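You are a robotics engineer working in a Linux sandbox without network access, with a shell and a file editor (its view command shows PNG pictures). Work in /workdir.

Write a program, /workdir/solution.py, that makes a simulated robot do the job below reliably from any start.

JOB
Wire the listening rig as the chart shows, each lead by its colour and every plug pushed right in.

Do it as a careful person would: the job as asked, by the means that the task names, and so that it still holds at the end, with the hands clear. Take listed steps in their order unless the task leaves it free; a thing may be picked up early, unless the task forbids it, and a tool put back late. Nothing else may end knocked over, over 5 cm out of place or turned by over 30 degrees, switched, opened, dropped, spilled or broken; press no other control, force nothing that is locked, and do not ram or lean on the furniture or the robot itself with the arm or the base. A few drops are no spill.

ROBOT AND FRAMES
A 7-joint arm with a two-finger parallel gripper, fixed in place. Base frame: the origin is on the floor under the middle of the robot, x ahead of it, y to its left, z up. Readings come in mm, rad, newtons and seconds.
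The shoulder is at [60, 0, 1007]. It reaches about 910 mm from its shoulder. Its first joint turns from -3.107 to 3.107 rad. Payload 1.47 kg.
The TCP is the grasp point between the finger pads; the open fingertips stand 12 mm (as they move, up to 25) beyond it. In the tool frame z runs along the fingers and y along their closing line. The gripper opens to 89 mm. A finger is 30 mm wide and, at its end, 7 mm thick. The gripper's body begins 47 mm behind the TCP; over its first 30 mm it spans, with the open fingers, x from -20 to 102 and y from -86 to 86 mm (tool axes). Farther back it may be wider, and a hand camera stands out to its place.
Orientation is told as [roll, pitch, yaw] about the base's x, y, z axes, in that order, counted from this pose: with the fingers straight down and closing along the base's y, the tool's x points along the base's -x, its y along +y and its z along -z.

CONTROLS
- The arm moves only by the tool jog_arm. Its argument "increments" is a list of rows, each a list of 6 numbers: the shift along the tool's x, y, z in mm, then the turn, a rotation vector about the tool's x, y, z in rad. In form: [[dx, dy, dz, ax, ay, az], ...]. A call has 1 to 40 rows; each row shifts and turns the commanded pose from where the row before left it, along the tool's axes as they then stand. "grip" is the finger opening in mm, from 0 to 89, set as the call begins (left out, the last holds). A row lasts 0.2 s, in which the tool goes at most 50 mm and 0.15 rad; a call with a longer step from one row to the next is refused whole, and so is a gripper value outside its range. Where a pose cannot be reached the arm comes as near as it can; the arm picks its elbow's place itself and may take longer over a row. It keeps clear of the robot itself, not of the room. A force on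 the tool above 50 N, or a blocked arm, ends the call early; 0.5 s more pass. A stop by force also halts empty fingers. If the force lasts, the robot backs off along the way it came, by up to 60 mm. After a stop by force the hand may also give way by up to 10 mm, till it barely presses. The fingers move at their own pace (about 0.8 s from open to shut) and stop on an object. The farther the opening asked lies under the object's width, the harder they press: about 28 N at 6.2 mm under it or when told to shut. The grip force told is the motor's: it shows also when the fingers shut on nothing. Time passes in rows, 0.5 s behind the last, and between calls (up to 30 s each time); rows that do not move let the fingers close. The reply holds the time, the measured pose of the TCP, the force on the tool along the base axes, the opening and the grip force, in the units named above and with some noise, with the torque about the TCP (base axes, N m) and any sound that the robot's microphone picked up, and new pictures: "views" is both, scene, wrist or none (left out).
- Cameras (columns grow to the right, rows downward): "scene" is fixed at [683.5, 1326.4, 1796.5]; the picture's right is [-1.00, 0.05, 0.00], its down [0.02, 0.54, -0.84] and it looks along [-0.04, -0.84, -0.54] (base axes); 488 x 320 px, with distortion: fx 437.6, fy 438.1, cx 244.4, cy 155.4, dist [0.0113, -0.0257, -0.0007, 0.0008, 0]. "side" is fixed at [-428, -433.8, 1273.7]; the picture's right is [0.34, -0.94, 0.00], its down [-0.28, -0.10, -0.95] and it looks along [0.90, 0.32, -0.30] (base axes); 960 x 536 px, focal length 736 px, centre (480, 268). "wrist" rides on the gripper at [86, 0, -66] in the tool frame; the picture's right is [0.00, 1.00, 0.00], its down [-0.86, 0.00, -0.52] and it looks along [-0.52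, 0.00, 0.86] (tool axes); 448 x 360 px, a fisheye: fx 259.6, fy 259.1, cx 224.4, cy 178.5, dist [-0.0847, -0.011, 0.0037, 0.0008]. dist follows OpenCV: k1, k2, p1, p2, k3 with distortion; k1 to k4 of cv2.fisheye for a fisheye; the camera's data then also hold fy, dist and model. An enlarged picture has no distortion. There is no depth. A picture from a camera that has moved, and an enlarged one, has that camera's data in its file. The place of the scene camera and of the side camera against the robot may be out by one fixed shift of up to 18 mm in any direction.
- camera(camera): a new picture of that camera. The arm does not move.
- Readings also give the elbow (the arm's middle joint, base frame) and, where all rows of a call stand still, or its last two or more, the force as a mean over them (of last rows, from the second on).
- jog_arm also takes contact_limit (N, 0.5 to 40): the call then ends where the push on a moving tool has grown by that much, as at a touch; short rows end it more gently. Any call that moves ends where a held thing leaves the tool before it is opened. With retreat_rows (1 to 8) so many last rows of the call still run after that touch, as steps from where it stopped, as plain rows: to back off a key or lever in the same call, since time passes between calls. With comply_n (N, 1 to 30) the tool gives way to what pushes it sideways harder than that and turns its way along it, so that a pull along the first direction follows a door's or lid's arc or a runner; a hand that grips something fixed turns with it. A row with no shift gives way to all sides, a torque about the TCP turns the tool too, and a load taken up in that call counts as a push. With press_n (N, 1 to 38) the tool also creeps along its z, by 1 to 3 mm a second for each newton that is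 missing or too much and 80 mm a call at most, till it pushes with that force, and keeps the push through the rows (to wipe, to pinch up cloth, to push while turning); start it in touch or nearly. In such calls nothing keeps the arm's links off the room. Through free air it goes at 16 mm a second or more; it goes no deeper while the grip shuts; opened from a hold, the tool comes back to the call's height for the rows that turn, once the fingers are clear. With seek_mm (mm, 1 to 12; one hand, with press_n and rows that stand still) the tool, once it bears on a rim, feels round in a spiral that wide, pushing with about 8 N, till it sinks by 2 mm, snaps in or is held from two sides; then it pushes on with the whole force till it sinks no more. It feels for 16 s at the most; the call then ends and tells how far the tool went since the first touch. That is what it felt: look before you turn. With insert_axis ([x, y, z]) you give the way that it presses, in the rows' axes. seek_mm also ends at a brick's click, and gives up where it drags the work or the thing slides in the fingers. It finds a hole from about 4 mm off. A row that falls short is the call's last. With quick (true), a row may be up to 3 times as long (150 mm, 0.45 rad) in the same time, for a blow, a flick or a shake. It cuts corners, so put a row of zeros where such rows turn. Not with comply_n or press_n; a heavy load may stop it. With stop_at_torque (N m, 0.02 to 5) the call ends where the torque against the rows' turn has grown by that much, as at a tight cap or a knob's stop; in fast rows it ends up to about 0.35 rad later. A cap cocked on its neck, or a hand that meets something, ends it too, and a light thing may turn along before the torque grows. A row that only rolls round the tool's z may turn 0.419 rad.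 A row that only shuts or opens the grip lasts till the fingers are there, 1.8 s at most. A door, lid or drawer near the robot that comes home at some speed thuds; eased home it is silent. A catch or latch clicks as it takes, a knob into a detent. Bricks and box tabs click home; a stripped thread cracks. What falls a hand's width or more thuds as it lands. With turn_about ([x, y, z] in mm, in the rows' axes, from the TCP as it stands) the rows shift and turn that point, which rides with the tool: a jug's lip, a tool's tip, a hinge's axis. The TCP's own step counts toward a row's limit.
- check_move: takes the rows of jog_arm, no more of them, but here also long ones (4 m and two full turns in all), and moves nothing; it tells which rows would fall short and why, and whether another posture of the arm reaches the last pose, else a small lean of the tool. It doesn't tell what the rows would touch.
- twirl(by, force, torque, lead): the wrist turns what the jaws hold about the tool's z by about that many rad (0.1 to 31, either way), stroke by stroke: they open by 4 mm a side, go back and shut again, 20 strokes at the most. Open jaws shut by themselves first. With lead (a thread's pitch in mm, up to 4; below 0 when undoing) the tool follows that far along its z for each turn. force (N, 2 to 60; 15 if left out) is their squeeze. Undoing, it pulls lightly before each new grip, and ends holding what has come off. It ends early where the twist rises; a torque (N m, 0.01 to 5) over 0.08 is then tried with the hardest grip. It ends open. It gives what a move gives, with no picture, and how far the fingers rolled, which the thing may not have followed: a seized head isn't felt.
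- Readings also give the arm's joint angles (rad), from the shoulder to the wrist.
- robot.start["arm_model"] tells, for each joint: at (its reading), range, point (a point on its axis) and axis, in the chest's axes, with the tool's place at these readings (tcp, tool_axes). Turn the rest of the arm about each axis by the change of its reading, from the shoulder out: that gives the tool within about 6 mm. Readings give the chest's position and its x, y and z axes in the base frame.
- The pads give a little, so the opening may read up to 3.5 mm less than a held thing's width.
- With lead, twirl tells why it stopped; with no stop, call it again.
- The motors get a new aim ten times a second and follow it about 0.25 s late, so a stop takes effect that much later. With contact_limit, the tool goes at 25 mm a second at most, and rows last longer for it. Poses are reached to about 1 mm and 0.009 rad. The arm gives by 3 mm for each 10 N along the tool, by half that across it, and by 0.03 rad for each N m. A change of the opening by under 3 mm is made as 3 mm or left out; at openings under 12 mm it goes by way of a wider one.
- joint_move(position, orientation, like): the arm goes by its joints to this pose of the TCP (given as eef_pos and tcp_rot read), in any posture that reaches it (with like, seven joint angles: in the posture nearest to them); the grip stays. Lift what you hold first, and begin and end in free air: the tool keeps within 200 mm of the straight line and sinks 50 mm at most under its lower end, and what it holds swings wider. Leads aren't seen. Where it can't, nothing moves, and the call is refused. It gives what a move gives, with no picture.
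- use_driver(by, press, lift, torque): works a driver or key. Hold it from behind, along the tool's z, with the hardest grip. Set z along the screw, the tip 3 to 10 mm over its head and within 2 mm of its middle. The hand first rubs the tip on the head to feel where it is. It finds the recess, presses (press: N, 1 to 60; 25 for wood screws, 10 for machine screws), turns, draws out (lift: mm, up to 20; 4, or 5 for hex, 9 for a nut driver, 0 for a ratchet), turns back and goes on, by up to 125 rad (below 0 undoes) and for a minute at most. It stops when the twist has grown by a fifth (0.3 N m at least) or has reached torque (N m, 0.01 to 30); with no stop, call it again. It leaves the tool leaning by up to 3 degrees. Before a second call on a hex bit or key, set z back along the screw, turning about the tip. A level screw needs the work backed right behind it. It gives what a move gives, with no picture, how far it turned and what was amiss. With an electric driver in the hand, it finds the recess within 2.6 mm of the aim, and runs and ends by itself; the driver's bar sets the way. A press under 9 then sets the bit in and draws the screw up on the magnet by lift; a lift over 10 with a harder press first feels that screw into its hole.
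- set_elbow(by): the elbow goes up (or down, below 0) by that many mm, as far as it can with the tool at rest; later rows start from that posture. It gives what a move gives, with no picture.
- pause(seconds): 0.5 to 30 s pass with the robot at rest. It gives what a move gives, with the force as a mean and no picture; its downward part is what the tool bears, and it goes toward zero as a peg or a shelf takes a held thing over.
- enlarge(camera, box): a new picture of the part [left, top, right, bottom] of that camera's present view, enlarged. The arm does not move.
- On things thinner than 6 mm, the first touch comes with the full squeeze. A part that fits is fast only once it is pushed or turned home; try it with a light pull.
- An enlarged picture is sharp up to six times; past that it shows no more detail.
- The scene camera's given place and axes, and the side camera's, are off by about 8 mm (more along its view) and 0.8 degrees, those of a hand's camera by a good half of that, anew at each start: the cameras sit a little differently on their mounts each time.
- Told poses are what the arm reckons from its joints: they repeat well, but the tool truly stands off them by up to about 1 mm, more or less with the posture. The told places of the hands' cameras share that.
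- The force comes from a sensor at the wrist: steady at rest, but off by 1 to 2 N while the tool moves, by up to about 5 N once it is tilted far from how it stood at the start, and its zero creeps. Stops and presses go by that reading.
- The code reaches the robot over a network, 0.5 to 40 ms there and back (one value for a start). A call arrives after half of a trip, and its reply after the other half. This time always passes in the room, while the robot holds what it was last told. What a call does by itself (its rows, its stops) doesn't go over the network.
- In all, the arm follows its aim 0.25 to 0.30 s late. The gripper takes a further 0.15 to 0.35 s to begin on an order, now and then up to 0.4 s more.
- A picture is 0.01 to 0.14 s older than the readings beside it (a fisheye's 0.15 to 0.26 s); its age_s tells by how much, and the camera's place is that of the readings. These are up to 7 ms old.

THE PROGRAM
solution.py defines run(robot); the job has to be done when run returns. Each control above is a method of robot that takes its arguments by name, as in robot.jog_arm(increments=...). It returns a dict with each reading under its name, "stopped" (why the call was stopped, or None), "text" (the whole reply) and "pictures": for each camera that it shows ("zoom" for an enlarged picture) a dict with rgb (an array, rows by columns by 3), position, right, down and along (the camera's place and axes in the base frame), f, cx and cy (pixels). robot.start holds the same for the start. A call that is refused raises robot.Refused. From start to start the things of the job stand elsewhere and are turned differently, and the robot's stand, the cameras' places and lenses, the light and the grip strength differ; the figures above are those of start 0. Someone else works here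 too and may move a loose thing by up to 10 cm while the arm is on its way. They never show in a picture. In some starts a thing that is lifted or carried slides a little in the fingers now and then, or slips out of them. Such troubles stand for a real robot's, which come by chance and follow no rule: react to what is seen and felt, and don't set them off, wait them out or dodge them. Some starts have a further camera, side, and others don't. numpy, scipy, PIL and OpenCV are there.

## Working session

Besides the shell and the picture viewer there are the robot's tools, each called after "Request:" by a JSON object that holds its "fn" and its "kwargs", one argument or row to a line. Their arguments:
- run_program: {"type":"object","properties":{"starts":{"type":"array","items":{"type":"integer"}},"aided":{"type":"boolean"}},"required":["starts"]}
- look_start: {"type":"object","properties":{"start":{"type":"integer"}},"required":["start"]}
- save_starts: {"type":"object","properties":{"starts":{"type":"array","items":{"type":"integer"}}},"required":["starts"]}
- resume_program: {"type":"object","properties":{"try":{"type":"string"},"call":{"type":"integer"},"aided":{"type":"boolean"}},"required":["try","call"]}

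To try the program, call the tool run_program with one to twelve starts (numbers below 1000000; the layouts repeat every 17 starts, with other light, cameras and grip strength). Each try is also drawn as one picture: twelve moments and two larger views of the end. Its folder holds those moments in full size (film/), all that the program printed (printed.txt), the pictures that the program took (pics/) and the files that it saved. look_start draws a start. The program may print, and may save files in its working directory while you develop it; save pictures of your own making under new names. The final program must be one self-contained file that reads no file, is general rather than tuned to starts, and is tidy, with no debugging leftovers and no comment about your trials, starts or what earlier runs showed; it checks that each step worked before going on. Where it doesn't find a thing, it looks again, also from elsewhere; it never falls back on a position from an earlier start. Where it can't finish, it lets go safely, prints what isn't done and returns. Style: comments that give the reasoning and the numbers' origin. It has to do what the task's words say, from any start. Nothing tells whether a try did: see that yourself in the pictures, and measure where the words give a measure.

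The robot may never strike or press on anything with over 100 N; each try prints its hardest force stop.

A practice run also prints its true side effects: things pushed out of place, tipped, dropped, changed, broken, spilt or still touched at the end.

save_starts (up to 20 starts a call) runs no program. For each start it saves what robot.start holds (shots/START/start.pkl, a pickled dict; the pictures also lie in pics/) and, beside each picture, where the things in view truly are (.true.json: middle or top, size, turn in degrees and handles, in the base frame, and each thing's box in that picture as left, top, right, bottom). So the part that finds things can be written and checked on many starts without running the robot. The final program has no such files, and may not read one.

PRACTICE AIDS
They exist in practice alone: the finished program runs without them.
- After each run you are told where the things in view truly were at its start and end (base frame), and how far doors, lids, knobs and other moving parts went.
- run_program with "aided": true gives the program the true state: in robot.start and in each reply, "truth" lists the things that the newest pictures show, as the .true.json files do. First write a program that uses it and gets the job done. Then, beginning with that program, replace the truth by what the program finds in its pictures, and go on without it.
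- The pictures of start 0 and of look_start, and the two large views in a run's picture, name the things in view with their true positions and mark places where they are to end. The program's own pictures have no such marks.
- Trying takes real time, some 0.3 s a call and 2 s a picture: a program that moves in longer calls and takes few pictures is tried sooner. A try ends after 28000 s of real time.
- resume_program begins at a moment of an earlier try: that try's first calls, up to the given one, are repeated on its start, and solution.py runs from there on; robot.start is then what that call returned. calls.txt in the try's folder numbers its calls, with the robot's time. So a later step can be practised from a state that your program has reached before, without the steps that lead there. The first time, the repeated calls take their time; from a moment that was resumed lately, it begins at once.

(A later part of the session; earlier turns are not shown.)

```bash
cd /workdir && ls && ls runs | tail -30 && wc -l src/*.py && cat src/a_head.py
```

```text
dev
pics
runs
shots
solution.py
src
start0
v
004_start1
005_start1
006_start1
007_start1
008_start1
009_start0
009_start10
009_start11
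009_start12
009_start2
009_start3
009_start4
009_start5
009_start6
009_start7
009_start8
009_start9
010_start0
010_start3
010_start8
011_start8
012_start8
013_start0
013_start1
013_start2
013_start4
013_start5
013_start6
013_start7
013_start8
   91 src/a_head.py
  415 src/b_vision.py
   93 src/c_arm.py
  330 src/d_job.py
  929 total
"""Wire the listening rig as its chart shows.

The hand camera finds the rig by its socket nuts, reads the chart and finds the
loose plugs.  Each plug is taken from above with the hand leaning back, is lined
up with its socket in a close picture, and is pushed home by feel.

Lengths are in mm, forces in N and angles in rad, in the base frame unless said
otherwise.
"""
import itertools

import cv2
import numpy as np
from scipy.optimize import least_squares
from scipy.spatial.transform import Rotation

UP = np.array([0.0, 0.0, 1.0])
DEG = np.pi / 180

# The rig, measured by triangulation with the hand camera.  Its sockets stand in
# one level row, in the order in which the chart draws them.
SOCKET_NAMES = ("amplifier AUX", "amplifier OUT", "crossover IN", "crossover LOW",
                "crossover HIGH", "tweeter IN", "woofer IN")
SOCKET_PLACES = np.array([0.0, 50.0, 108.0, 154.0, 200.0, 263.0, 348.0])
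SOCKETS = range(len(SOCKET_PLACES))
SOCKET_HEIGHT = 34.0           # over the board on which the leads lie
NUT_FLATS, NUT_BORE = 15.6, 8.6
BOX_HEIGHT = 140.0             # of the woofer, the tallest box

# A plug, measured likewise: stations along its axis, counted from the middle of
# pin and grip together.  The grip is an eight-sided prism with a chamfered back,
# behind which a black sleeve leads into the cord.
PIN_TIP, GRIP_FRONT, GRIP_MIDDLE, GRIP_BACK, SLEEVE_FOOT = 34.5, 4.6, -15.0, -31.0, -35.0
GRIP_RADIUS, SLEEVE_RADIUS = 7.4, 4.5
PIN_LENGTH = PIN_TIP - GRIP_FRONT

# Hues as (log red/green, log green/blue), counted from the hue of the board's
# wood, so that the camera's colour cast drops out.  Sampled from pictures.
COLOURS = ("red", "blue", "yellow")
LEAD_HUES = [(0.66, -0.22), (-0.55, -0.80), (0.03, 0.56)]
GREY_HUE = (-0.22, -0.32)
OTHER_HUES = [(0.0, 0.0), GREY_HUE, (0.36, 0.28), (0.24, -0.02)]  # wood, grey and the two brown boxes
WOOD_HUE = np.array([0.22, 0.29])  # under neutral light; replaced once the board is seen

# The hand.  The fingertip is the middle of the end edge that the camera sees, in
# the tool's axes with the fingers wide open, measured in pictures.
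FINGERTIP = np.array([16.4, 47.7, 9.0])
MOUNT_SPREAD = np.array([4.0] * 3 + [0.4 * DEG] * 3)    # the hand camera's stated error
WIDE_OPEN = 89.0
AJAR = 26.0                    # 5 mm of room on either side of a plug, yet slim enough between two
# Leaning back by this much, the hand clears the boxes in front and its camera
# clears the board behind, and the camera looks along the pin between the fingers.
LEAN = 18 * DEG
TOUCH_HEIGHT = 28.8            # of the TCP over the board when the leaning fingertips touch it
GRASP_RISE = TOUCH_HEIGHT + 1.5 - GRIP_RADIUS   # of the TCP over the axis of a held plug
GRASP_STATION = -24.0          # under the TCP; the pads then lie on the grip, 7 mm short of its front
CARRY_HEIGHT = 85.0            # of the TCP; a held plug then passes 13 mm over the seated ones

STAND_OFF = 6.0                # of the pin's tip before the push: three times the error of a picture
# Turns (nose up, nose left; degrees) with which a pin that has caught is worked free.
WIGGLE = [(1, 0), (1, 0), (-2, 1), (0, -2), (-1, 1), (-1, 0), (2, 0), (0, 0)]
PUSH_LIMIT = 20.0              # a plug takes 9 to 16 N; the rig itself slides at about 25 N

TABLE_HEIGHT = 750.0           # an ordinary table; only steers the first look


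class Setback(Exception):
    """A step did not work; the hand lets go, looks again and tries anew."""


def unit(v):
    return v / np.linalg.norm(v)


def level(heading):
    """The horizontal unit vector with this heading."""
    return np.array([np.cos(heading), np.sin(heading), 0.0])


def heading_of(v):
    return np.arctan2(v[1], v[0])


def wrap(angle):
    return (angle + np.pi) % (2 * np.pi) - np.pi


def turn(vector):
    return Rotation.from_rotvec(vector).as_matrix()
```

```bash
cd /workdir && cat src/b_vision.py
```

```text
# ---------------------------------------------------------------- pictures

class View:
    """A picture with its camera's geometry.

    `mount` is the hand camera's error on its mount (shift, then rotation vector,
    in the axes `tool`).  It is one array shared by all views, so calibrating it
    corrects the older views as well.
    """

    def __init__(self, picture, tool=np.eye(3), mount=np.zeros(6)):
        self.rgb, self.tool, self.mount = picture["rgb"], tool, mount
        self.told_place = np.array(picture["position"], float)
        self.told_axes = np.column_stack([picture[k] for k in ("right", "down", "along")])
        self.focal = np.array([picture["f"], picture.get("fy", picture["f"])])
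        # The told centre counts from the picture's corner, arrays from a pixel's middle.
        self.centre = np.array([picture["cx"], picture["cy"]]) - 0.5
        self.fisheye = np.array(picture["dist"]) if picture.get("model") == "fisheye" else None

    @property
    def place(self):
        return self.told_place + self.tool @ self.mount[:3]

    @property
    def axes(self):
        return turn(self.tool @ self.mount[3:]) @ self.told_axes

    def project(self, points):
        seen = (points - self.place) @ self.axes
        side, depth = seen[..., :2], seen[..., 2:]
        if self.fisheye is None:   # a fixed camera's slight distortion doesn't matter here
            return side / np.maximum(depth, 1e-3) * self.focal + self.centre
        radius = np.linalg.norm(side, axis=-1, keepdims=True) + 1e-9
        angle = np.arctan2(radius, depth)
        bent = angle * np.polyval([*self.fisheye[::-1], 1.0], angle ** 2)
        return side / radius * bent * self.focal + self.centre

    def ray(self, pixel):
        side = (np.asarray(pixel, float) - self.centre) / self.focal
        if self.fisheye is not None:
            side = cv2.fisheye.undistortPoints(side.reshape(1, 1, 2), np.eye(3), self.fisheye).ravel()
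        return unit(self.axes @ np.append(side, 1.0))

    def at_height(self, pixel, z):
        ray = self.ray(pixel)
        return self.place + ray * (z - self.place[2]) / ray[2]

    def patch(self, middle, across, down, half_width, half_height, pitch):
        """A plane as seen square on, and the place in space of each of its pixels."""
        a = np.arange(-half_width, half_width + pitch / 2, pitch)[None, :, None]
        b = np.arange(-half_height, half_height + pitch / 2, pitch)[:, None, None]
        places = middle + a * across + b * down
        pixels = self.project(places).astype(np.float32)
        return cv2.remap(self.rgb, pixels[..., 0], pixels[..., 1], cv2.INTER_LINEAR), places


def hues(rgb):
    """Log colour ratios, which shading hardly changes; the 8 calms the grain in the dark."""
    logs = np.log(cv2.GaussianBlur(rgb.astype(np.float32), (0, 0), 0.8) + 8)
    return logs[..., :2] - logs[..., 1:]


def colour_maps(rgb, wood):
    """For each lead colour, how surely (0 to 1) each pixel shows it."""
    offsets = hues(rgb)[..., None, :] - np.float32(wood + np.array(LEAD_HUES + OTHER_HUES))
    cost = (offsets ** 2).sum(-1) / (2 * 0.16 ** 2)    # 0.16: spread of one material's hue
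    odds = np.exp(cost.min(-1, keepdims=True) - cost)
    return {name: odds[..., i] / odds.sum(-1) for i, name in enumerate(COLOURS)}


def peaks(score, least, spacing):
    """(row, column) of the local maxima over `least`, the best first."""
    highest = cv2.dilate(score, np.ones((2 * spacing + 1,) * 2, np.uint8))
    found = np.argwhere((score >= highest) & (score > least))
    return found[np.argsort(-score[tuple(found.T)])]


def lead_spots(view):
    """Pixels of the red and the blue lead: those colours, with bare wood all round."""
    hue = hues(view.rgb)
    wooden = (np.linalg.norm(hue - WOOD_HUE, axis=-1) < 0.17) & (view.rgb.mean(-1) > 50)
    window = int(view.focal[0] / 14) | 1                # some 4 degrees: a few plug widths
    on_wood = cv2.blur(wooden.astype(np.float32), (window, window)) > 0.55
    maps = colour_maps(view.rgb, WOOD_HUE)
    return np.argwhere(on_wood & (maps["red"] + maps["blue"] > 0.7))[:, ::-1]


def calibrate_mount(views, tcp):
    """Fit the hand camera's mount, in place, to the open fingertips; True if that worked.

    The views have different backgrounds, so only the fingers are dark in all of them.
    `tcp` is where the tool stood for the first.
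    """
    view = views[0]
    grey = np.max([np.float32(v.rgb).mean(-1) for v in views], axis=0)
    tips = tcp + np.array([FINGERTIP * [1, side, 1] for side in (-1, 1)]) @ view.tool.T
    view.mount[:] = 0
    seen = []
    for expected in view.project(tips):
        steps = np.arange(-25, 25, 0.25)                # pixels; the mount's error makes up to 18
        x, y = np.float32(np.meshgrid(expected[0] + steps, expected[1] + steps))
        window = cv2.remap(grey, x, y, cv2.INTER_LINEAR)
        dark, light = np.percentile(window, (5, 95))
        nearby = np.clip(cv2.dilate(window, np.ones((25, 25), np.uint8)), dark + 40, max(light, dark + 40))
        _, labels, stats, _ = cv2.connectedComponentsWithStats(np.uint8(window < (dark + nearby) / 2))
        finger = labels == 1 + stats[1:, cv2.CC_STAT_AREA].argmax()
        top = np.argmax(finger.sum(1) > 24)
        end = np.argwhere(finger[top + 8:top + 24])[:, 1]
        if top == 0 or not 40 < len(end) / 16 < 85:     # a fingertip is 13 to 18 pixels wide
            return False
        column = round(end.mean())
        row = finger[:, max(column - 10, 0):column + 11].argmax(0).mean() - 0.5
        seen.append([x[0, 0] + end.mean() / 4, y[0, 0] + row / 4])

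    def errors(mount):
        view.mount[:] = mount
        return np.append((view.project(tips) - seen) / 0.3, mount / MOUNT_SPREAD)

    fit = least_squares(errors, np.zeros(6), x_scale=MOUNT_SPREAD)
    view.mount[:] = fit.x if fit.cost < 12 else 0       # 12: five standard deviations
    return fit.cost < 12


# ---------------------------------------------------------------- the rig

class Rig:
    """The rig's frame: `origin` is the first socket's mouth, `inward` points into the
    sockets, and `along` runs along their row, to the right as one faces them."""

    def __init__(self, origin, heading):
        self.origin, self.heading = np.array(origin, float), heading
        self.inward, self.along = level(heading), level(heading - np.pi / 2)
        self.board = self.origin[2] - SOCKET_HEIGHT

    def point(self, along, inward, height):
        """A place, with its height counted from the board."""
        return self.origin + along * self.along + inward * self.inward + (height - SOCKET_HEIGHT) * UP

    def local(self, place):
        offset = place - self.origin
        return offset @ self.along, offset @ self.inward, offset[..., 2] + SOCKET_HEIGHT

    def socket(self, index):
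        return self.origin + SOCKET_PLACES[index] * self.along


def find_nuts(view, rig, middle, half_width, half_height, pitch, least):
    """Pixels of the bright hexagons round the sockets, sought near the panel's plane."""
    half = 11                                           # a nut with some black plate round it
    fine = np.arange(-half - pitch * 3 / 8, half + pitch / 2, pitch / 4)
    a, b = np.abs(np.meshgrid(fine, fine))
    nut = (np.maximum(a, a / 2 + b * np.sin(60 * DEG)) < NUT_FLATS / 2) & (np.hypot(a, b) > NUT_BORE / 2)
    size = len(fine) // 4
    template = cv2.resize(np.float32(nut), (size, size), interpolation=cv2.INTER_AREA)
    template = cv2.GaussianBlur(template, (0, 0), 0.7 / pitch)
    rgb, places = view.patch(middle, rig.along, -UP, half_width + half, half_height + half, pitch)
    score = cv2.matchTemplate(np.float32(rgb).mean(-1), template, cv2.TM_CCOEFF_NORMED)
    pixels = []
    for row, col in peaks(score, least, int(half / pitch)):
        if 0 < row < score.shape[0] - 1 and 0 < col < score.shape[1] - 1:
            # The top of a parabola through the neighbours places it between pixels.
            right, down = [(s[0] - s[2]) / (2 * (s[0] - 2 * s[1] + s[2]) - 1e-9)
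                           for s in (score[row, col - 1:col + 2], score[row - 1:row + 2, col])]
            place = places[row + size // 2, col + size // 2]
            pixels.append(view.project(place + pitch * (right * rig.along - down * UP)))
    return pixels


def fit_rig(eye, marks, guess, height_spread):
    """The rig from lines of sight out of `eye`; None if they don't show its pattern.

    Each of `marks` is (direction, the sockets that it may point at).  Some may be false.
    """
    marks = sorted((mark for mark in marks if mark[0][2] < -0.2), key=lambda mark: mark[0] @ guess.along)
    if len(marks) < 4:
        return None
    rays = np.array([ray for ray, _ in marks])
    barred = np.array([[0 if i in sockets else np.inf for _, sockets in marks] for i in SOCKETS])

    def misses(rig):
        offsets = rig.origin + SOCKET_PLACES[:, None] * rig.along - eye
        return np.linalg.norm(np.cross(offsets[:, None], rays[None]), axis=-1) + barred

    # Two lines onto a level row, a known length apart, fix the row in space.
    best, best_rank = None, (4, -np.inf)
    for (first, left), (second, right) in itertools.combinations(marks, 2):
        first, second = first / -first[2], second / -second[2]
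        along = unit(second - first + 1e-9)
        for i, j in itertools.product(left, right):
            drop = (SOCKET_PLACES[j] - SOCKET_PLACES[i]) / np.linalg.norm(second - first + 1e-9)
            rig = Rig(eye + drop * first - SOCKET_PLACES[i] * along, heading_of(along) + np.pi / 2)
            if i < j and abs(rig.board - guess.board) < 6 + 3 * height_spread and along @ guess.along > 0.7:
                off = misses(rig).min(1)
                rank = ((off < 2.5).sum(), -off[off < 2.5].sum())
                if rank > best_rank:
                    best, best_rank = rig, rank
    if best is None:
        return None
    pairs = [(i, rays[row.argmin()]) for i, row in enumerate(misses(best)) if row.min() < 2.5]

    def errors(x):
        rig = Rig(x[:3], x[3])
        across = [np.cross(rig.socket(i) - eye, ray) / 0.4 for i, ray in pairs]    # 0.4 mm: a sighting's error
        return np.append(across, (rig.board - guess.board) / height_spread)

    x = least_squares(errors, [*best.origin, best.heading], x_scale=[1, 1, 1, 0.003], loss="soft_l1").x
    return Rig(x[:3], x[3])


# ---------------------------------------------------------------- the chart

def read_chart(view, rig):
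    """{colour: (socket, socket)} from a picture of the chart, or None if in doubt.

    The chart draws the sockets as a row of black dots, and each lead as a U in its
    colour that hangs from two of them.
    """
    paper = cv2.medianBlur(view.rgb, 31)                # the sheet without its print
    white = (np.abs(hues(paper)).max(-1) < 0.25) & (paper.mean(-1) > 80)
    tint = hues(view.rgb) - hues(paper)
    down = -unit(UP @ view.axes[:, :2])                 # the room's "down" in the picture
    right = unit(rig.along @ view.axes[:, :2])
    ends = {}
    for colour, hue in zip(COLOURS, LEAD_HUES):
        # Thin lines blur into the paper, so the tint's direction counts more than its strength.
        strength = tint @ unit(np.subtract(hue, GREY_HUE))
        inked = white & (strength > 0.15) & (strength > 0.9 * np.linalg.norm(tint, axis=-1))
        # Closing bridges the gap where another line crosses this one.
        count, labels = cv2.connectedComponents(cv2.morphologyEx(np.uint8(inked), cv2.MORPH_CLOSE, np.ones((5, 5))))
        lines = []
        for label in range(1, count):
            spots = np.argwhere(labels == label)[:, ::-1]
            hull_area = cv2.contourArea(cv2.convexHull(spots.astype(np.int32)))
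            if len(spots) > 40 and len(spots) < 0.6 * hull_area:    # hollow, unlike the key's swatches
                lines.append(spots)
        if not lines:
            return None
        spots = max(lines, key=len)
        side = spots @ right > (spots @ right).mean()
        ends[colour] = [leg[leg @ down < (leg @ down).min() + 1.5].mean(0) for leg in (spots[~side], spots[side])]
    tips = np.concatenate(list(ends.values()))
    middle = tips.mean(0)
    row = np.linalg.svd(tips - middle)[2][0]
    row *= np.sign(row @ right)
    across = np.array([-row[1], row[0]])
    span = np.ptp(tips @ row)
    if np.abs((tips - middle) @ across).max() > 0.04 * span:
        return None
    # The chart is drawn to scale and the sockets are spaced unevenly, so the spacing
    # of the lines' ends tells which sockets they are; a parabola allows for perspective.
    order = np.argsort(tips @ row)
    misfit, sockets = min((np.polyfit(tips[order] @ row, SOCKET_PLACES[list(chosen)], 2, full=True)[1][0], chosen)
                          for chosen in itertools.combinations(SOCKETS, len(tips)))
    if np.sqrt(misfit / len(tips)) > 1.5:               # a wrong choice is off by 4 mm or more
        return None
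    pairs = np.array(sockets)[np.argsort(order)].reshape(-1, 2)
    return {colour: tuple(map(int, pair)) for colour, pair in zip(ends, pairs)}


# ---------------------------------------------------------------- the plugs

class Plug:
    """A plug's pose: its middle, and the heading and rise of its pin."""

    def __init__(self, colour, middle, heading, rise=0.0):
        self.colour, self.middle, self.heading, self.rise = colour, np.array(middle, float), heading, rise
        self.axis = level(heading) * np.cos(rise) + UP * np.sin(rise)
        side = level(heading + np.pi / 2)
        self.frame = np.array([self.axis, side, np.cross(self.axis, side)])
        self.grip, self.tip = self.station(GRIP_MIDDLE), self.station(PIN_TIP)

    def station(self, along):
        return self.middle + along * self.axis

    def place(self, own):
        """Points given in the plug's own axes (forward, left, up)."""
        return self.middle + own @ self.frame


def find_plugs(view, middle, reach, wood):
    """Plugs that lie level at the height of `middle` and within `reach` of it, the clearest first."""
    rgb, places = view.patch(middle, level(0), level(np.pi / 2), reach, reach, 1.0)
    maps = colour_maps(rgb, wood)
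    bright = np.float32(rgb).mean(-1)
    around = cv2.medianBlur(np.uint8(bright), 41) + np.float32(1)
    metal = np.clip(2 * (1 - bright / around), 0, 1) * (1 - sum(maps.values()))
    # Only a grip is thick enough to fill a square of 9 mm; a cord fills half.
    found = [match_plug(maps[colour], metal, places, row, col, colour) for colour in COLOURS
             for row, col in peaks(cv2.blur(maps[colour], (9, 9)), 0.6, 12)[:12]]
    plugs = []
    for score, plug in sorted(found, key=lambda pair: -pair[0]):
        # A clear plug scores 0.9 to 1.5; bends of a cord and the duster reach 0.8.
        if score > 0.85 and all(np.linalg.norm(plug.grip - other.grip) > 14 for other in plugs):
            plug.score = score  #DBG
            plugs.append(plug)
    return plugs


def find_raised_plugs(view, middle, rig, wood):
    """Plugs near `middle` that look as if they stood at the sockets' height, pointing inward."""
    rgb, places = view.patch(middle + GRIP_RADIUS * UP, rig.along, rig.inward, 160, 140, 1.0)
    # The front of a grip, at 1 mm a pixel: colour behind, and none ahead or to the sides.
    inward, along = np.mgrid[-25:26, -14:15]
    inside = (abs(along) <= 4) & (inward < 0)
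    ahead = (abs(along) <= 4) & (inward > 0) & (inward < 8)
    beside = (abs(along) >= 12) & (inward < 0)
    kernel = np.float32(inside / inside.sum() - ahead / ahead.sum() - beside / beside.sum())
    plugs = []
    for colour, tint in colour_maps(rgb, wood).items():
        for row, col in peaks(cv2.filter2D(tint, -1, kernel), 0.6, 12)[:6]:
            guess = Plug(colour, places[row, col] - GRIP_RADIUS * UP - GRIP_FRONT * rig.inward, rig.heading)
            plug, share = fit_plug(view, guess, wood, [3, 3, 0.3, 5 * DEG, 0.5 * DEG])
            plug.score = share  #DBG
            if share > 0.55:
                plugs.append(plug)
    return plugs


def match_plug(tint, metal, places, row, col, colour):
    """(score, plug) for the pose near a spot of a top view that best explains the picture."""
    def strip(first, last, *sides):
        return np.array(list(itertools.product(np.linspace(first, last, 7), sides)))

    # The grip is coloured and its surroundings are not.  Which end is the front
    # shows in the long bare pin, against the short sleeve with the cord behind it.
    parts = [(tint, 1.0, strip(-33, 3, -5, 0, 5)), (tint, -0.5, strip(-32, 2, -11, 11)),
             (tint, -0.25, strip(8, 12, -3, 3)), (tint, -0.25, strip(-43, -39, -3, 3)),
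             (tint, 0.3, strip(-56, -50, 0)), (metal, 0.3, strip(12, 32, 0)), (metal, 0.2, strip(-44, -38, 0))]
    shifts = np.arange(-14, 15)
    cols, rows, headings = np.meshgrid(col + shifts, row + shifts, np.arange(0, 360, 5) * DEG, indexing="ij")
    cos, sin = np.cos(headings), np.sin(headings)
    cols, rows = cols + 15 * cos, rows + 15 * sin       # from the grip's middle to the plug's
    score = 0
    for image, weight, spots in parts:
        for along, side in spots:
            c = np.clip(np.rint(cols + along * cos - side * sin), 0, image.shape[1] - 1).astype(int)
            r = np.clip(np.rint(rows + along * sin + side * cos), 0, image.shape[0] - 1).astype(int)
            score = score + weight / len(spots) * image[r, c]
    best = np.unravel_index(score.argmax(), score.shape)
    return score[best], Plug(colour, places[0, 0] + [cols[best], rows[best], 0], headings[best])


def ring(station, radius, corners, roll=0.0):
    """The corners of a regular polygon round the plug's axis, a flat side up but for `roll`."""
    angles = (np.arange(corners) + 0.5) * 2 * np.pi / corners + roll
    reach = radius / np.cos(np.pi / corners)
    return np.column_stack([np.full(corners, station), reach * np.cos(angles), reach * np.sin(angles)])


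def grip_outline(view, plug, roll, held):
    """Points, in the plug's own axes, where its colour ends, and the outward normals in the picture.

    The back's lower facets are left out: they mirror the board and lose their colour.
    So are the sides of a held plug, which lie in the fingers' shadow.
    """
    corners = np.vstack([ring(GRIP_FRONT, GRIP_RADIUS, 8, roll), ring(GRIP_BACK, GRIP_RADIUS, 8, roll)])
    hull = corners[cv2.convexHull(np.float32(view.project(plug.place(corners))), returnPoints=False).ravel()]
    edges = [(a, b, 1) for a, b in zip(hull, np.roll(hull, -1, axis=0)) if max(a[0], b[0]) == GRIP_FRONT]
    if held:
        edges = [(a, b, sign) for a, b, sign in edges if a[0] == b[0] and min(a[2], b[2]) > 0]
    # Seen from behind, the top of the sleeve's foot shows against the grip's back face.
    foot = ring(SLEEVE_FOOT, SLEEVE_RADIUS, 16)[:8]
    edges += [(a, b, -1) for a, b in zip(foot, foot[1:])]
    points, normals = [], []
    for a, b, sign in edges:
        inside = view.project(plug.station(GRIP_MIDDLE if sign > 0 else SLEEVE_FOOT))
        first, last = view.project(plug.place(np.array([a, b])))
        normal = unit(np.array([last[1] - first[1], first[0] - last[0]]))
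        normal *= sign * np.sign(normal @ (first - inside))
        count = int(np.clip(np.linalg.norm(b - a) / 0.6, 1, 16))
        points += [a + (b - a) * (k + 0.5) / count for k in range(count)]
        normals += [normal] * count
    return np.array(points), np.array(normals)


def fit_plug(view, guess, wood, spread, held=False):
    """The plug's pose from its grip's outline, and the share of that outline that fits.

    `spread` tells how far the truth may lie from `guess`: forward, to the left, up,
    in heading and in rise.
    """
    # 1 on the plug's colour, and about 0 on wood, metal and black alike.
    neutral = np.array(GREY_HUE) / 2
    own = LEAD_HUES[COLOURS.index(guess.colour)] - neutral
    tint = np.float32((hues(view.rgb) - wood - neutral) @ own / (own @ own))
    per_mm = view.focal[0] / np.linalg.norm(guess.grip - view.place)
    spread = np.append(spread, 15 * DEG)                # the roll

    def posed(x):
        x = x * spread
        plug = Plug(guess.colour, guess.grip + x[:3] @ guess.frame,
                    guess.heading + x[3], guess.rise + x[4])
        return Plug(guess.colour, plug.station(-GRIP_MIDDLE), plug.heading, plug.rise)

    x = np.zeros(6)
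    for reach in (7.0, 4.0, 2.0, 1.0, 1.0):               # how far off an edge is sought
        roll = x[5] * spread[5]
        points, normals = grip_outline(view, posed(x), roll, held)
        pixels = view.project(posed(x).place(points))
        steps = np.arange(-reach * per_mm - 4, reach * per_mm + 4.1, 0.25)
        track = np.float32(pixels[:, None] + steps[None, :, None] * normals[:, None])
        profile = cv2.remap(tint, track[..., 0], track[..., 1], cv2.INTER_LINEAR, borderMode=cv2.BORDER_REPLICATE)
        # The edge is where the colour falls most from the 4 pixels inside to the 4 outside.
        sums = np.cumsum(profile, axis=1)
        fall = (2 * sums[:, 16:-16] - sums[:, :-32] - sums[:, 32:]) / 16
        edge = pixels + (steps[16:-16][fall.argmax(1)] + 0.125)[:, None] * normals
        clear = fall.max(1) > 0.15

        def gaps(x):
            rolled = points @ turn([x[5] * spread[5] - roll, 0, 0]).T
            return ((view.project(posed(x).place(rolled)) - edge) * normals).sum(1)[clear] / per_mm

        # The arcsinh keeps stray edges from dragging the fit along.
        x = least_squares(lambda x: np.append(np.arcsinh(gaps(x) / (0.15 * reach)) * 0.5, x), x).x
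    return posed(x), (np.abs(gaps(x)) < 0.3 + 0.7 / per_mm).sum() / len(points)
```

```bash
cd /workdir && cat src/c_arm.py; cat dev/build.py dev/wrap.py dev/lib.py
```

```text
# ---------------------------------------------------------------- the hand

def leaning(heading, lean):
    """The tool's axes with the fingers pointing down and, by `lean`, toward `heading`."""
    ahead = level(heading)
    z = ahead * np.sin(lean) - UP * np.cos(lean)
    x = -ahead * np.cos(lean) - UP * np.sin(lean)
    return np.column_stack([x, np.cross(z, x), z])


class Hand:
    """The gripper with its camera, steered by poses in the base frame.

    `place` and `axes` are the measured pose; `aim` and `aim_axes` the commanded one,
    from which the robot counts its rows.
    """

    DOWN = np.diag([-1.0, 1.0, -1.0])                   # the tool's axes at zero roll, pitch and yaw

    def __init__(self, robot):
        self.robot, self.mount = robot, np.zeros(6)
        self.note(robot.start)
        self.aim, self.aim_axes = self.place, self.axes
        self.first_place = self.place
        self.first_view = View(robot.start["pictures"]["wrist"], self.axes, self.mount)

    def note(self, reply):
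        self.place = np.array(reply["eef_pos"], float)
        self.axes = Rotation.from_euler("xyz", reply["tcp_rot"]).as_matrix() @ self.DOWN
        self.force = np.array(reply.get("mean force", reply["contact_force"]), float)
        self.opening, self.told = reply["grip_width"], reply["text"]
        self.torque = np.array(reply["wrist_torque"], float)

    def rows(self, place, axes, step):
        """Rows for a straight way at `step` mm a row, and 0.12 rad at most (0.15 is the limit)."""
        rotation = Rotation.from_matrix(self.aim_axes.T @ axes).as_rotvec()
        count = int(max(np.linalg.norm(place - self.aim) / step, np.linalg.norm(rotation) / 0.12)) + 1
        count = min(count, 36)
        return [[*((place - self.aim) @ self.aim_axes @ turn(rotation * k / count) / count).tolist(),
                 *(rotation / count).tolist()] for k in range(count)]

    def move(self, place, axes=None, step=40.0, still=0, **options):
        """Go straight to a pose and wait `still` rows there; False if the way ended early."""
        axes = self.aim_axes if axes is None else axes
        reply = self.robot.jog_arm(increments=self.rows(place, axes, step) + [[0.0] * 6] * still, **options)
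        self.note(reply)
        if "out of reach" in self.told:
            self.aim, self.aim_axes = self.place, self.axes
            return False
        if reply["stopped"]:                            # the robot's aim is as far along as the tool got
            way = place - self.aim
            share = np.clip((self.place - self.aim) @ way / (way @ way + 1e-9), 0, 1)
            rotation = Rotation.from_matrix(self.aim_axes.T @ axes).as_rotvec()
            place, axes = self.aim + share * way, self.aim_axes @ turn(share * rotation)
            if np.linalg.norm(place - self.place) > 2:
                place, axes = self.place, self.axes
        self.aim, self.aim_axes = place, axes
        return not reply["stopped"]

    def set_opening(self, opening):
        """Four rows give the fingers time for their delay and their way."""
        return self.move(self.aim, still=4, grip=opening)

    def feel_for_hole(self, direction):
        """Let the robot feel round in a spiral for a hole that lies within 5 mm."""
        self.note(self.robot.jog_arm(increments=[[0.0] * 6] * 3, press_n=6, seek_mm=5,
                                     insert_axis=(direction @ self.aim_axes).tolist()))
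        self.aim, self.aim_axes = self.place, self.axes

    def swing(self, place, axes):
        """Go by the joints, into a posture with the elbow up and the wrist well off its limits."""
        azimuth = heading_of(place)
        # The last joint makes up for what the first turns too much or too little.
        roll = wrap(azimuth - heading_of(-axes[:, 0]) - np.pi)
        angles = Rotation.from_matrix(axes @ self.DOWN).as_euler("xyz")
        self.note(self.robot.joint_move(position=place.tolist(), orientation=angles.tolist(),
                                        like=[azimuth, 0.0, 0.0, 1.8, 0.0, 1.3, float(np.clip(roll, -2.9, 2.9))]))
        arrived = np.linalg.norm(self.place - place) < 5
        self.aim, self.aim_axes = (place, axes) if arrived else (self.place, self.axes)

    def picture(self):
        return View(self.robot.camera(camera="wrist")["pictures"]["wrist"], self.axes, self.mount)

    def close_up(self, middle, radius):
        """An enlarged picture of what lies within `radius` of the place `middle`."""
        view = self.first_view                          # the camera sits on the tool as it did then
        spot = self.first_place + view.tool @ self.axes.T @ (middle - self.place)
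        half = min(view.focal[0] * np.arctan(radius / np.linalg.norm(spot - view.place)), 170)
        x, y = np.clip(view.project(spot), half, np.array(view.rgb.shape[1::-1]) - half)
        box = [round(v) for v in (x - half, y - half, x + half, y + half)]
        return View(self.robot.enlarge(camera="wrist", box=box)["pictures"]["zoom"], self.axes, self.mount)


import sys,re
src=''.join(open(f'/workdir/src/{f}.py').read() for f in ('a_head','b_vision','c_arm','d_job'))
if 'final' in sys.argv:
    src='\n'.join(l for l in src.split('\n') if '#DBG' not in l)
    src=re.sub(r'\n{4,}','\n\n\n',src); src=re.sub(r'\n\n\n( +\S)',r'\n\n\1',src)
else:
    src+=open('/workdir/dev/wrap.py').read()
    for a in sys.argv[1:]: src+='\n'+(open(a).read() if a.endswith('.py') else a)+'\n'
open('/workdir/solution.py','w').write(src)
compile(src,'s','exec')


import pickle, traceback, io, contextlib
np.set_printoptions(suppress=True, linewidth=200)
class Proxy:
    def __init__(s, robot): s.r = robot; s.start = robot.start; s.Refused = robot.Refused; s.log = [('start', {}, robot.start)]
    def __getattr__(s, name):
        def call(**k):
            r = getattr(s.r, name)(**k); s.log.append((name, k, r)); return r
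        return call
_run = run
def run(robot):
    global PX
    PX = Proxy(robot); out = io.StringIO()
    try:
        with contextlib.redirect_stdout(out): _run(PX)
    except Exception: out.write(traceback.format_exc())
    pickle.dump(PX.log, open('log.pkl', 'wb')); open('out.txt', 'w').write(out.getvalue())
    L = out.getvalue().split('\n')
    print('\n'.join(l[:150] for l in L if l[:1] not in ' ' and not l.startswith(('red', 'blue', 'yellow', 'mount')))[-700:])
import sys,pickle,time,glob
exec(''.join(open(f'/workdir/src/{f}.py').read() for f in ('a_head','b_vision','c_arm','d_job')))
np.set_printoptions(precision=2,suppress=True,linewidth=220)
def load(run):
    """list of dict(i,name,args,reply,place,axes,view,truth)"""
    L=pickle.load(open(f'/workdir/runs/{run}/log.pkl','rb')); mount=np.zeros(6); out=[]; opens=[]
    for i,(name,k,r) in enumerate(L):
        if 'eef_pos' in r: place=np.array(r['eef_pos']); axes=Rotation.from_euler('xyz',r['tcp_rot']).as_matrix()@Hand.DOWN; op=r['grip_width']
        p=r.get('pictures') or {}; p=p.get('wrist') or p.get('zoom')
        v=View(p,axes,mount) if p else None
        if v and v.fisheye is not None and op>85 and len(opens)<4: opens.append(v)
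        out.append(dict(i=i,name=name,args=k,reply=r,place=place,axes=axes,view=v,opening=op,truth=r.get('truth')))
    calibrate_mount(opens,out[0]['place'])
    return out
def true_rig(E):
    t=[x for e in E[:12] if e['truth'] for x in [[y for y in e['truth'] if 'plug' in y['name']]] if len(x)==6][0]
    P=np.array([x['centre'] for x in t]); us=np.array([113,188,238,373,-7,68.]); ctr=P.mean(0)
    u=((us-us.mean())@(P-ctr)); u[2]=0; u=unit(u); n=np.array([-u[1],u[0],0]); o=ctr-us.mean()*u+74.5*n; o[2]=787.8
    return Rig(o,heading_of(n))
def mont(ims,cols,h=None,out='/workdir/v/a.png',flip=False):
    ims=[np.ascontiguousarray(i[::-1,::-1] if flip else i) for i in ims]
    if h: ims=[cv2.resize(i,(round(i.shape[1]*h/i.shape[0]),h),interpolation=cv2.INTER_AREA if h<i.shape[0] else cv2.INTER_CUBIC) for i in ims]
    H=max(i.shape[0] for i in ims); W=max(i.shape[1] for i in ims)
    ims=[cv2.copyMakeBorder(i,0,H-i.shape[0],0,W-i.shape[1],0) for i in ims]
    while len(ims)%cols: ims.append(ims[0]*0)
    cv2.imwrite(out,np.vstack([np.hstack(ims[i:i+cols]) for i in range(0,len(ims),cols)])[...,::-1])
def kinds(E):
    S=[(e,E[e['i']+1],E[e['i']+2]) for e in E[:-2] if e['name']=='camera' and E[e['i']+2]['name']=='enlarge']
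    H=[e for e in E if e['name']=='enlarge' and e['opening']<20]
    P=[e for e in E if e['name']=='enlarge' and 20<e['opening']<40]
    return S,H,P
```

```bash
cd /workdir && cat src/d_job.py
```

```text
# ---------------------------------------------------------------- the job

FLIP = False  #DBG


def dbg(*a):  #DBG
    print(*[np.round(x, 1) if isinstance(x, (np.ndarray, float, tuple)) else x for x in a])  #DBG


class Wiring:
    """The job, with what is known about the rig, the chart and the plugs."""

    def __init__(self, robot):
        self.hand = Hand(robot)
        self.wood = WOOD_HUE
        self.rig = None
        self.chart = {}                                 # colour: its two sockets
        self.loose = []                                 # plugs seen lying on the board
        self.standing = {}                              # socket: the plug seen standing in it
        self.home = set()                               # sockets in which a plug was felt to go home
        self.open_views = [self.hand.first_view]        # pictures that show the open fingers
        self.taken_at = None                            # the hand's pose as it took the plug it holds

    def show(self, plug):  #DBG
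        return f"{plug.colour[0]}{np.round(self.rig.local(plug.middle), 1)}{wrap(plug.heading - self.rig.heading) / DEG:.1f},{plug.rise / DEG:.1f} {getattr(plug, 'score', 0):.2f}".replace('  ', ' ')  #DBG

    # -------- looking

    def likely_places(self):
        """Where the start's pictures show leads on wood; then places all over the reach."""
        for picture in self.hand.robot.start["pictures"].values():
            view = View(picture)
            spots = lead_spots(view)
            if len(spots) > 20:
                place = view.at_height(np.median(spots, axis=0), TABLE_HEIGHT)
                if 300 < np.linalg.norm(place[:2]) < 850:
                    yield place
        for azimuth in (0, -35, 35, -70, 70):
            yield 550 * level(azimuth * DEG) + TABLE_HEIGHT * UP

    def find_rig(self):
        """Find the leads from above, and the sockets at which their plugs point."""
        for place in self.likely_places():
            heading = heading_of(place) - 0.5           # turned this way, the wrist is off its limit
            self.hand.swing(place - 80 * level(heading) + 330 * UP, leaning(heading, 0))
            self.open_views.append(self.hand.picture())
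            plugs = find_plugs(self.open_views[-1], place, 340, self.wood)
            groups = [[p for p in plugs if p.axis @ plug.axis > np.cos(15 * DEG)] for plug in plugs]
            group = max(groups, key=len, default=[])
            if len(group) >= 3:
                inward = unit(sum(plug.axis for plug in group))
                middle = np.mean([plug.tip for plug in group], axis=0) + 40 * inward + SOCKET_HEIGHT * UP
                guess = Rig(middle, heading_of(inward))
                self.rig = Rig(middle - SOCKET_PLACES.mean() * guess.along, guess.heading)
                if self.survey(height_spread=40.0):
                    return True
        return False

    def read_chart(self):
        """Read the chart, which stands behind the rig, from over the leads."""
        hand, rig = self.hand, self.rig
        for along, lean, radius in ((175, 45, 260), (175, 45, 400), (75, 50, 330), (275, 50, 330)):
            hand.move(rig.point(along, -170, 400), leaning(rig.heading, lean * DEG), still=1)
            self.open_views.append(hand.picture())
            self.chart = read_chart(hand.close_up(rig.point(along, 240, 230), radius), rig)
            if self.chart:
                return True
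        return False

    def survey(self, height_spread=1.0):
        """Find the rig and all plugs anew, since any of them may have moved; False if not found."""
        hand, guess = self.hand, self.rig
        for along, inward, height in ((175, -190, 250), (175, -200, 340), (90, -190, 300), (260, -190, 300)):
            hand.move(guess.point(along, inward, height), leaning(guess.heading, 10 * DEG), still=1, grip=WIDE_OPEN)
            wide = hand.picture()
            nuts, raised = [], []
            for half in (along - 135, along + 135):
                middle = guess.point(half, 0, SOCKET_HEIGHT)
                view = hand.close_up(middle, 0.6 * height)
                nuts += [view.ray(pixel) for pixel in find_nuts(view, guess, middle, 170, 110, 0.7, 0.6)[:8]]
                raised += find_raised_plugs(view, middle, guess, self.wood) if self.chart else []
            marks = [(ray, SOCKETS) for ray in nuts]
            marks += [(unit(p.station(GRIP_FRONT) - wide.place), self.chart[p.colour]) for p in raised]
            rig = fit_rig(wide.place, marks, guess, height_spread)
            if rig:
                break
        else:
            return False
        self.rig = rig
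        self.open_views.append(wide)
        board, _ = wide.patch(rig.point(175, -130, 0), rig.along, rig.inward, 170, 110, 2.0)
        self.wood = np.median(hues(board), axis=(0, 1))
        self.standing = {}
        for plug, socket in itertools.product(raised, SOCKETS):
            if abs((plug.tip - rig.socket(socket)) @ rig.along) < 4 and -5 < self.gap(plug) < PIN_LENGTH - 3:
                self.standing[socket] = plug
        # A socket whose nut shows has no plug right in it, whatever was felt.
        self.home -= {socket for socket in SOCKETS for ray in nuts
                      if np.linalg.norm(np.cross(rig.socket(socket) - wide.place, ray)) < 2.5}
        self.home -= {socket for socket, plug in self.standing.items() if self.gap(plug) > 4}
        # A plug in a socket would also pass for one that lies farther along the line of sight.
        self.loose = [plug for plug in find_plugs(wide, rig.point(175, -110, GRIP_RADIUS), 340, self.wood)
                      if rig.local(plug.grip)[1] < -5 and all(
                          np.linalg.norm(np.cross(other.grip - wide.place, unit(plug.grip - wide.place))) > 10
                          or other.colour != plug.colour for other in self.standing.values())]
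        dbg(' survey', rig.origin, rig.heading / DEG, len(marks), self.home, {k: (round(float(self.gap(p)), 1), round(float(p.score), 1)) for k, p in self.standing.items()}, *[self.show(p) for p in self.loose])  #DBG
        return True

    def gap(self, plug):
        """How far the plug's grip stands off the panel."""
        return -self.rig.local(plug.station(GRIP_FRONT))[1]

    def look_closely(self, plug):
        """Bring the hand over a plug, ready to take it, and return the plug's exact pose."""
        over = plug.station(GRASP_STATION) + 75 * UP
        self.hand.move(over, leaning(plug.heading, LEAN), still=1, grip=AJAR)
        plug, share = fit_plug(self.hand.close_up(plug.grip, 45), plug, self.wood, [5, 5, 3, 10 * DEG, 5 * DEG])
        dbg(' close', self.show(plug), share)  #DBG
        if share < 0.5:
            raise Setback("the plug is not where it seemed to be")
        return plug

    def look_at_held(self, colour):
        """The held plug's pose, and the picture, which also shows what lies ahead of the pin."""
        hand = self.hand
        heading = heading_of(hand.axes[:, 1]) - np.pi / 2
        middle = hand.place + hand.axes @ leaning(0, LEAN).T @ [-GRASP_STATION, 0, -GRASP_RISE]
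        guess = Plug(colour, middle, heading, np.arcsin(hand.axes[:, 2] @ level(heading)) - LEAN)
        view = hand.close_up(guess.station(-5), 36)
        # The pads leave the plug free to slide and to tip only within their own plane.
        plug, share = fit_plug(view, guess, self.wood, [2.5, 0.5, 2.5, 0.5 * DEG, 8 * DEG], held=True)
        dbg('  held', (plug.grip - guess.grip) @ guess.frame.T, (plug.heading - guess.heading) / DEG, (plug.rise - guess.rise) / DEG, share, hand.opening)  #DBG
        if share < 0.5 or abs(plug.rise) > 12 * DEG:
            raise Setback("the plug lies badly in the fingers")
        return plug, view

    # -------- taking and carrying a plug

    def pick(self, plug):
        """Take a plug off the board and lift it."""
        hand = self.hand
        plug = self.look_closely(plug)
        spot = plug.station(GRASP_STATION)
        spot[2] = self.rig.board + TOUCH_HEIGHT
        hand.move(spot + 45 * UP, leaning(plug.heading, LEAN), still=1)
        hand.move(spot + 6 * UP, step=5, contact_limit=4)
        hand.move(spot - 4 * UP, step=1, contact_limit=3)
        fingertips = hand.place[2] - TOUCH_HEIGHT
        dbg('  touch', fingertips - self.rig.board, hand.force)  #DBG
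        if fingertips > plug.grip[2] - 2:
            raise Setback("the fingers can't get down beside the plug")
        hand.move(hand.aim + 1.5 * UP)
        self.taken_at = hand.aim, hand.aim_axes
        hand.set_opening(0)
        self.check_hold()
        # Drawn back first, the pin comes out from under a cord that lies over it.
        self.carry(hand.aim - 20 * level(plug.heading) + 6 * UP)
        self.carry(hand.aim + (self.rig.board + CARRY_HEIGHT - hand.aim[2]) * UP)

    def check_hold(self):
        """The grip is 15 mm over its flats and 16 over its edges."""
        if not 13 < self.hand.opening < 17.5:
            raise Setback(f"the fingers hold no plug (opening {self.hand.opening} mm)")

    def carry(self, place, axes=None, still=0):
        """Move the held plug; the cord pulls with 2 N or so, much more means that it has snagged."""
        arrived = self.hand.move(place, axes, step=10, still=still, contact_limit=8)
        if not arrived:  #DBG
            dbg('  stop', np.array(self.rig.local(self.hand.place)), self.hand.force, self.hand.told.split('\n')[-1][:100])  #DBG
        self.check_hold()
        if not arrived:
            raise Setback("the plug's way is blocked")

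    def let_go(self):
        hand = self.hand
        hand.set_opening(AJAR)
        self.taken_at = None
        hand.move(hand.aim + 40 * UP - 12 * self.rig.inward, step=10)

    def recover(self):
        """Lay a plug that is still held back where it was taken, and free the hand."""
        hand = self.hand
        if self.taken_at and hand.opening > 10 and np.linalg.norm(hand.place - self.taken_at[0]) > 5:
            place, axes = self.taken_at
            hand.move(hand.aim + (self.rig.board + CARRY_HEIGHT - hand.aim[2]) * UP, step=10, contact_limit=8)
            hand.move(place + (hand.aim[2] - place[2]) * UP, axes, step=10, contact_limit=8)
            hand.move(hand.aim + (place[2] - hand.aim[2]) * UP, step=5, contact_limit=3)
        self.let_go()

    # -------- plugging in

    def line_up(self, colour, socket):
        """Bring the held plug onto the socket's axis, its tip `STAND_OFF` before the mouth."""
        hand, rig = self.hand, self.rig
        # With the tip 40 mm away, the socket's nut shows just over it.
        stand = rig.socket(socket) + (GRASP_STATION - PIN_TIP - 40) * rig.inward + GRASP_RISE * UP
        self.carry(stand + (rig.board + CARRY_HEIGHT - stand[2]) * UP, leaning(rig.heading, LEAN))
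        self.carry(stand, still=1)
        plug, view = self.look_at_held(colour)
        mouth = rig.socket(socket)
        nuts = find_nuts(view, rig, mouth, 8, 8, 0.25, 0.6)
        if nuts:
            # The picture gives the line of sight; the place along it is the survey's.
            ray = view.ray(nuts[0])
            mouth = view.place + ray * (ray @ (mouth - view.place))
        dbg('  nut', len(nuts), np.array(rig.local(mouth)) - rig.local(rig.socket(socket)), 'shift', (mouth - plug.tip) @ np.array([rig.along, rig.inward, UP]).T)  #DBG
        # The pin starts a degree high, since the wrist gives that much under the push.
        levelling = turn(rig.along * np.clip(DEG - plug.rise, -5 * DEG, 8 * DEG))
        place = mouth - STAND_OFF * rig.inward + levelling @ (hand.place - plug.tip)
        self.carry(place, levelling @ hand.aim_axes, still=2)

    def push(self, depth, rest):
        """Push the held plug on from this depth of its pin; True once it has snapped home.

        `rest` holds the force and torque read with the hand free.  The hand yields to side
        forces and to torques about the pin, or the pin would bind at twice the force.
        """
        hand, inward = self.hand, self.rig.inward
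        mouth = hand.place - depth * inward             # the TCP's place with the tip at the mouth
        push, side, twist, stalls, sought, snapped = 0.0, np.zeros(3), np.zeros(3), 0, False, False
        trace = []  #DBG
        while stalls < len(WIGGLE) and depth < PIN_LENGTH + 7:
            step = 2.5 if push < 8 else 1.5 if push < PUSH_LIMIT - 2 else 0.0
            rotation = np.clip(0.05 * twist, -0.01, 0.01) if push > 6 else np.zeros(3)
            if step == 0:
                rotation = (WIGGLE[stalls][0] * self.rig.along + WIGGLE[stalls][1] * UP) * DEG
                stalls += 1
            pin = hand.place + (PIN_TIP - GRASP_STATION - max(depth, 0) / 2) * inward - GRASP_RISE * UP
            # 0.3 mm/N is what the arm gives, so one step about cancels a side force.
            hand.move(pin + turn(rotation) @ (hand.aim - pin) + step * inward + 0.3 * side,
                      turn(rotation) @ hand.aim_axes, still=2)
            self.check_hold()
            force = hand.force - rest[0]
            depth, push = (hand.place - mouth) @ inward, -force @ inward
            side = force + push * inward
            twist = hand.torque - rest[1] - np.cross(pin - hand.place, force) / 1000
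            twist -= inward * (twist @ inward)
            trace.append(f"{depth:.0f}:{push:.0f}" + "!" * ("snap" in hand.told))  #DBG
            if snapped:                                 # that was one more step, onto the stop
                break
            snapped = "snap" in hand.told
            if depth < 4 and push > 6:                  # the pin has met the nut or the panel
                if sought:
                    break
                hand.feel_for_hole(inward)
                trace.append('seek')  #DBG
                depth, push, side, sought = (hand.place - mouth) @ inward, 0.0, np.zeros(3), True
        dbg('  push', ' '.join(trace), 'drift', (hand.place - mouth) @ np.array([self.rig.along, UP]).T, np.arcsin(hand.axes[:, 2] @ inward) / DEG)  #DBG
        hand.move(hand.place, still=1)                  # takes the load off
        if depth < 4:
            self.carry(mouth - 40 * inward)
            raise Setback("the pin missed the socket")
        # A plug that sticks part way stays there: pulling it out would drag the rig along.
        self.let_go()
        return snapped

    def plug_in(self, plug, socket):
        self.pick(plug)
        self.line_up(plug.colour, socket)
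        if not self.push(-STAND_OFF, (self.hand.force, self.hand.torque)):
            raise Setback("the plug stuck before it was home")
        self.home.add(socket)

    def push_again(self, socket):
        """Take a fresh grip on a plug that stands part way in its socket, and push it home."""
        hand, rig = self.hand, self.rig
        plug = self.look_closely(self.standing[socket])
        spot, depth = plug.station(GRASP_STATION) + GRASP_RISE * UP, PIN_LENGTH - self.gap(plug)
        hand.move(spot + 30 * UP, leaning(rig.heading, LEAN))
        if not hand.move(spot, step=5, still=2, contact_limit=4):
            raise Setback("the fingers can't get down beside the plug")
        rest = hand.force, hand.torque
        hand.set_opening(0)
        self.check_hold()
        # A plug that was home already can't snap again; it shows no gap and doesn't yield.
        if not self.push(depth, rest) and self.gap(plug) > 1.5:
            raise Setback("the plug stuck before it was home")
        self.home.add(socket)

    # -------- the order of work

    def moves(self, colour):
        """(way, plug, socket) for this lead's loose plugs, the shortest way first.

        The left plug is meant for the left socket, so that the cord isn't twisted.
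        """
        sockets = [s for s in sorted(self.chart[colour]) if s not in self.home and s not in self.standing]
        plugs = [plug for plug in self.loose if plug.colour == colour][:len(sockets)]
        plugs.sort(key=lambda plug: plug.grip @ self.rig.along)
        if FLIP and colour == "yellow" and len(plugs) == 2: plugs = plugs[::-1]  #DBG
        pairs = zip(plugs, sockets) if len(plugs) == len(sockets) else itertools.product(plugs, sockets)
        return sorted(((np.linalg.norm(plug.tip - self.rig.socket(socket)), plug, socket) for plug, socket in pairs),
                      key=lambda move: move[0])

    def advance(self, colour):
        """Seat one more plug of this lead."""
        for socket in self.chart[colour]:
            if socket in self.standing and socket not in self.home:
                dbg(colour, 'again', socket)  #DBG
                return self.push_again(socket)
        moves = self.moves(colour)
        if not moves:
            raise Setback(f"no loose {colour} plug is to be seen")
        dbg(colour, moves[0][2])  #DBG
        self.plug_in(*moves[0][1:])

    def run(self):
        if not (self.find_rig() and self.read_chart()):
            print("Not done: no rig or chart")
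            return
        ok = calibrate_mount(self.open_views, self.hand.first_place)
        dbg('mount', ok, self.hand.mount[:3], self.chart)  #DBG
        self.survey(height_spread=8.0)
        # The lead with the longest way goes first, while no seated plugs are in its way.
        order = sorted(COLOURS, key=lambda colour: -sum(move[0] for move in self.moves(colour)))
        for colour in order * 2:
            for _ in range(4):
                if self.home.issuperset(self.chart[colour]):
                    break
                try:
                    self.advance(colour)
                except Setback as setback:
                    print(f"Setback with the {colour} lead: {setback}")
                    self.recover()
                self.survey()
        print("Home:", self.home)


def run(robot):
    Wiring(robot).run()
```

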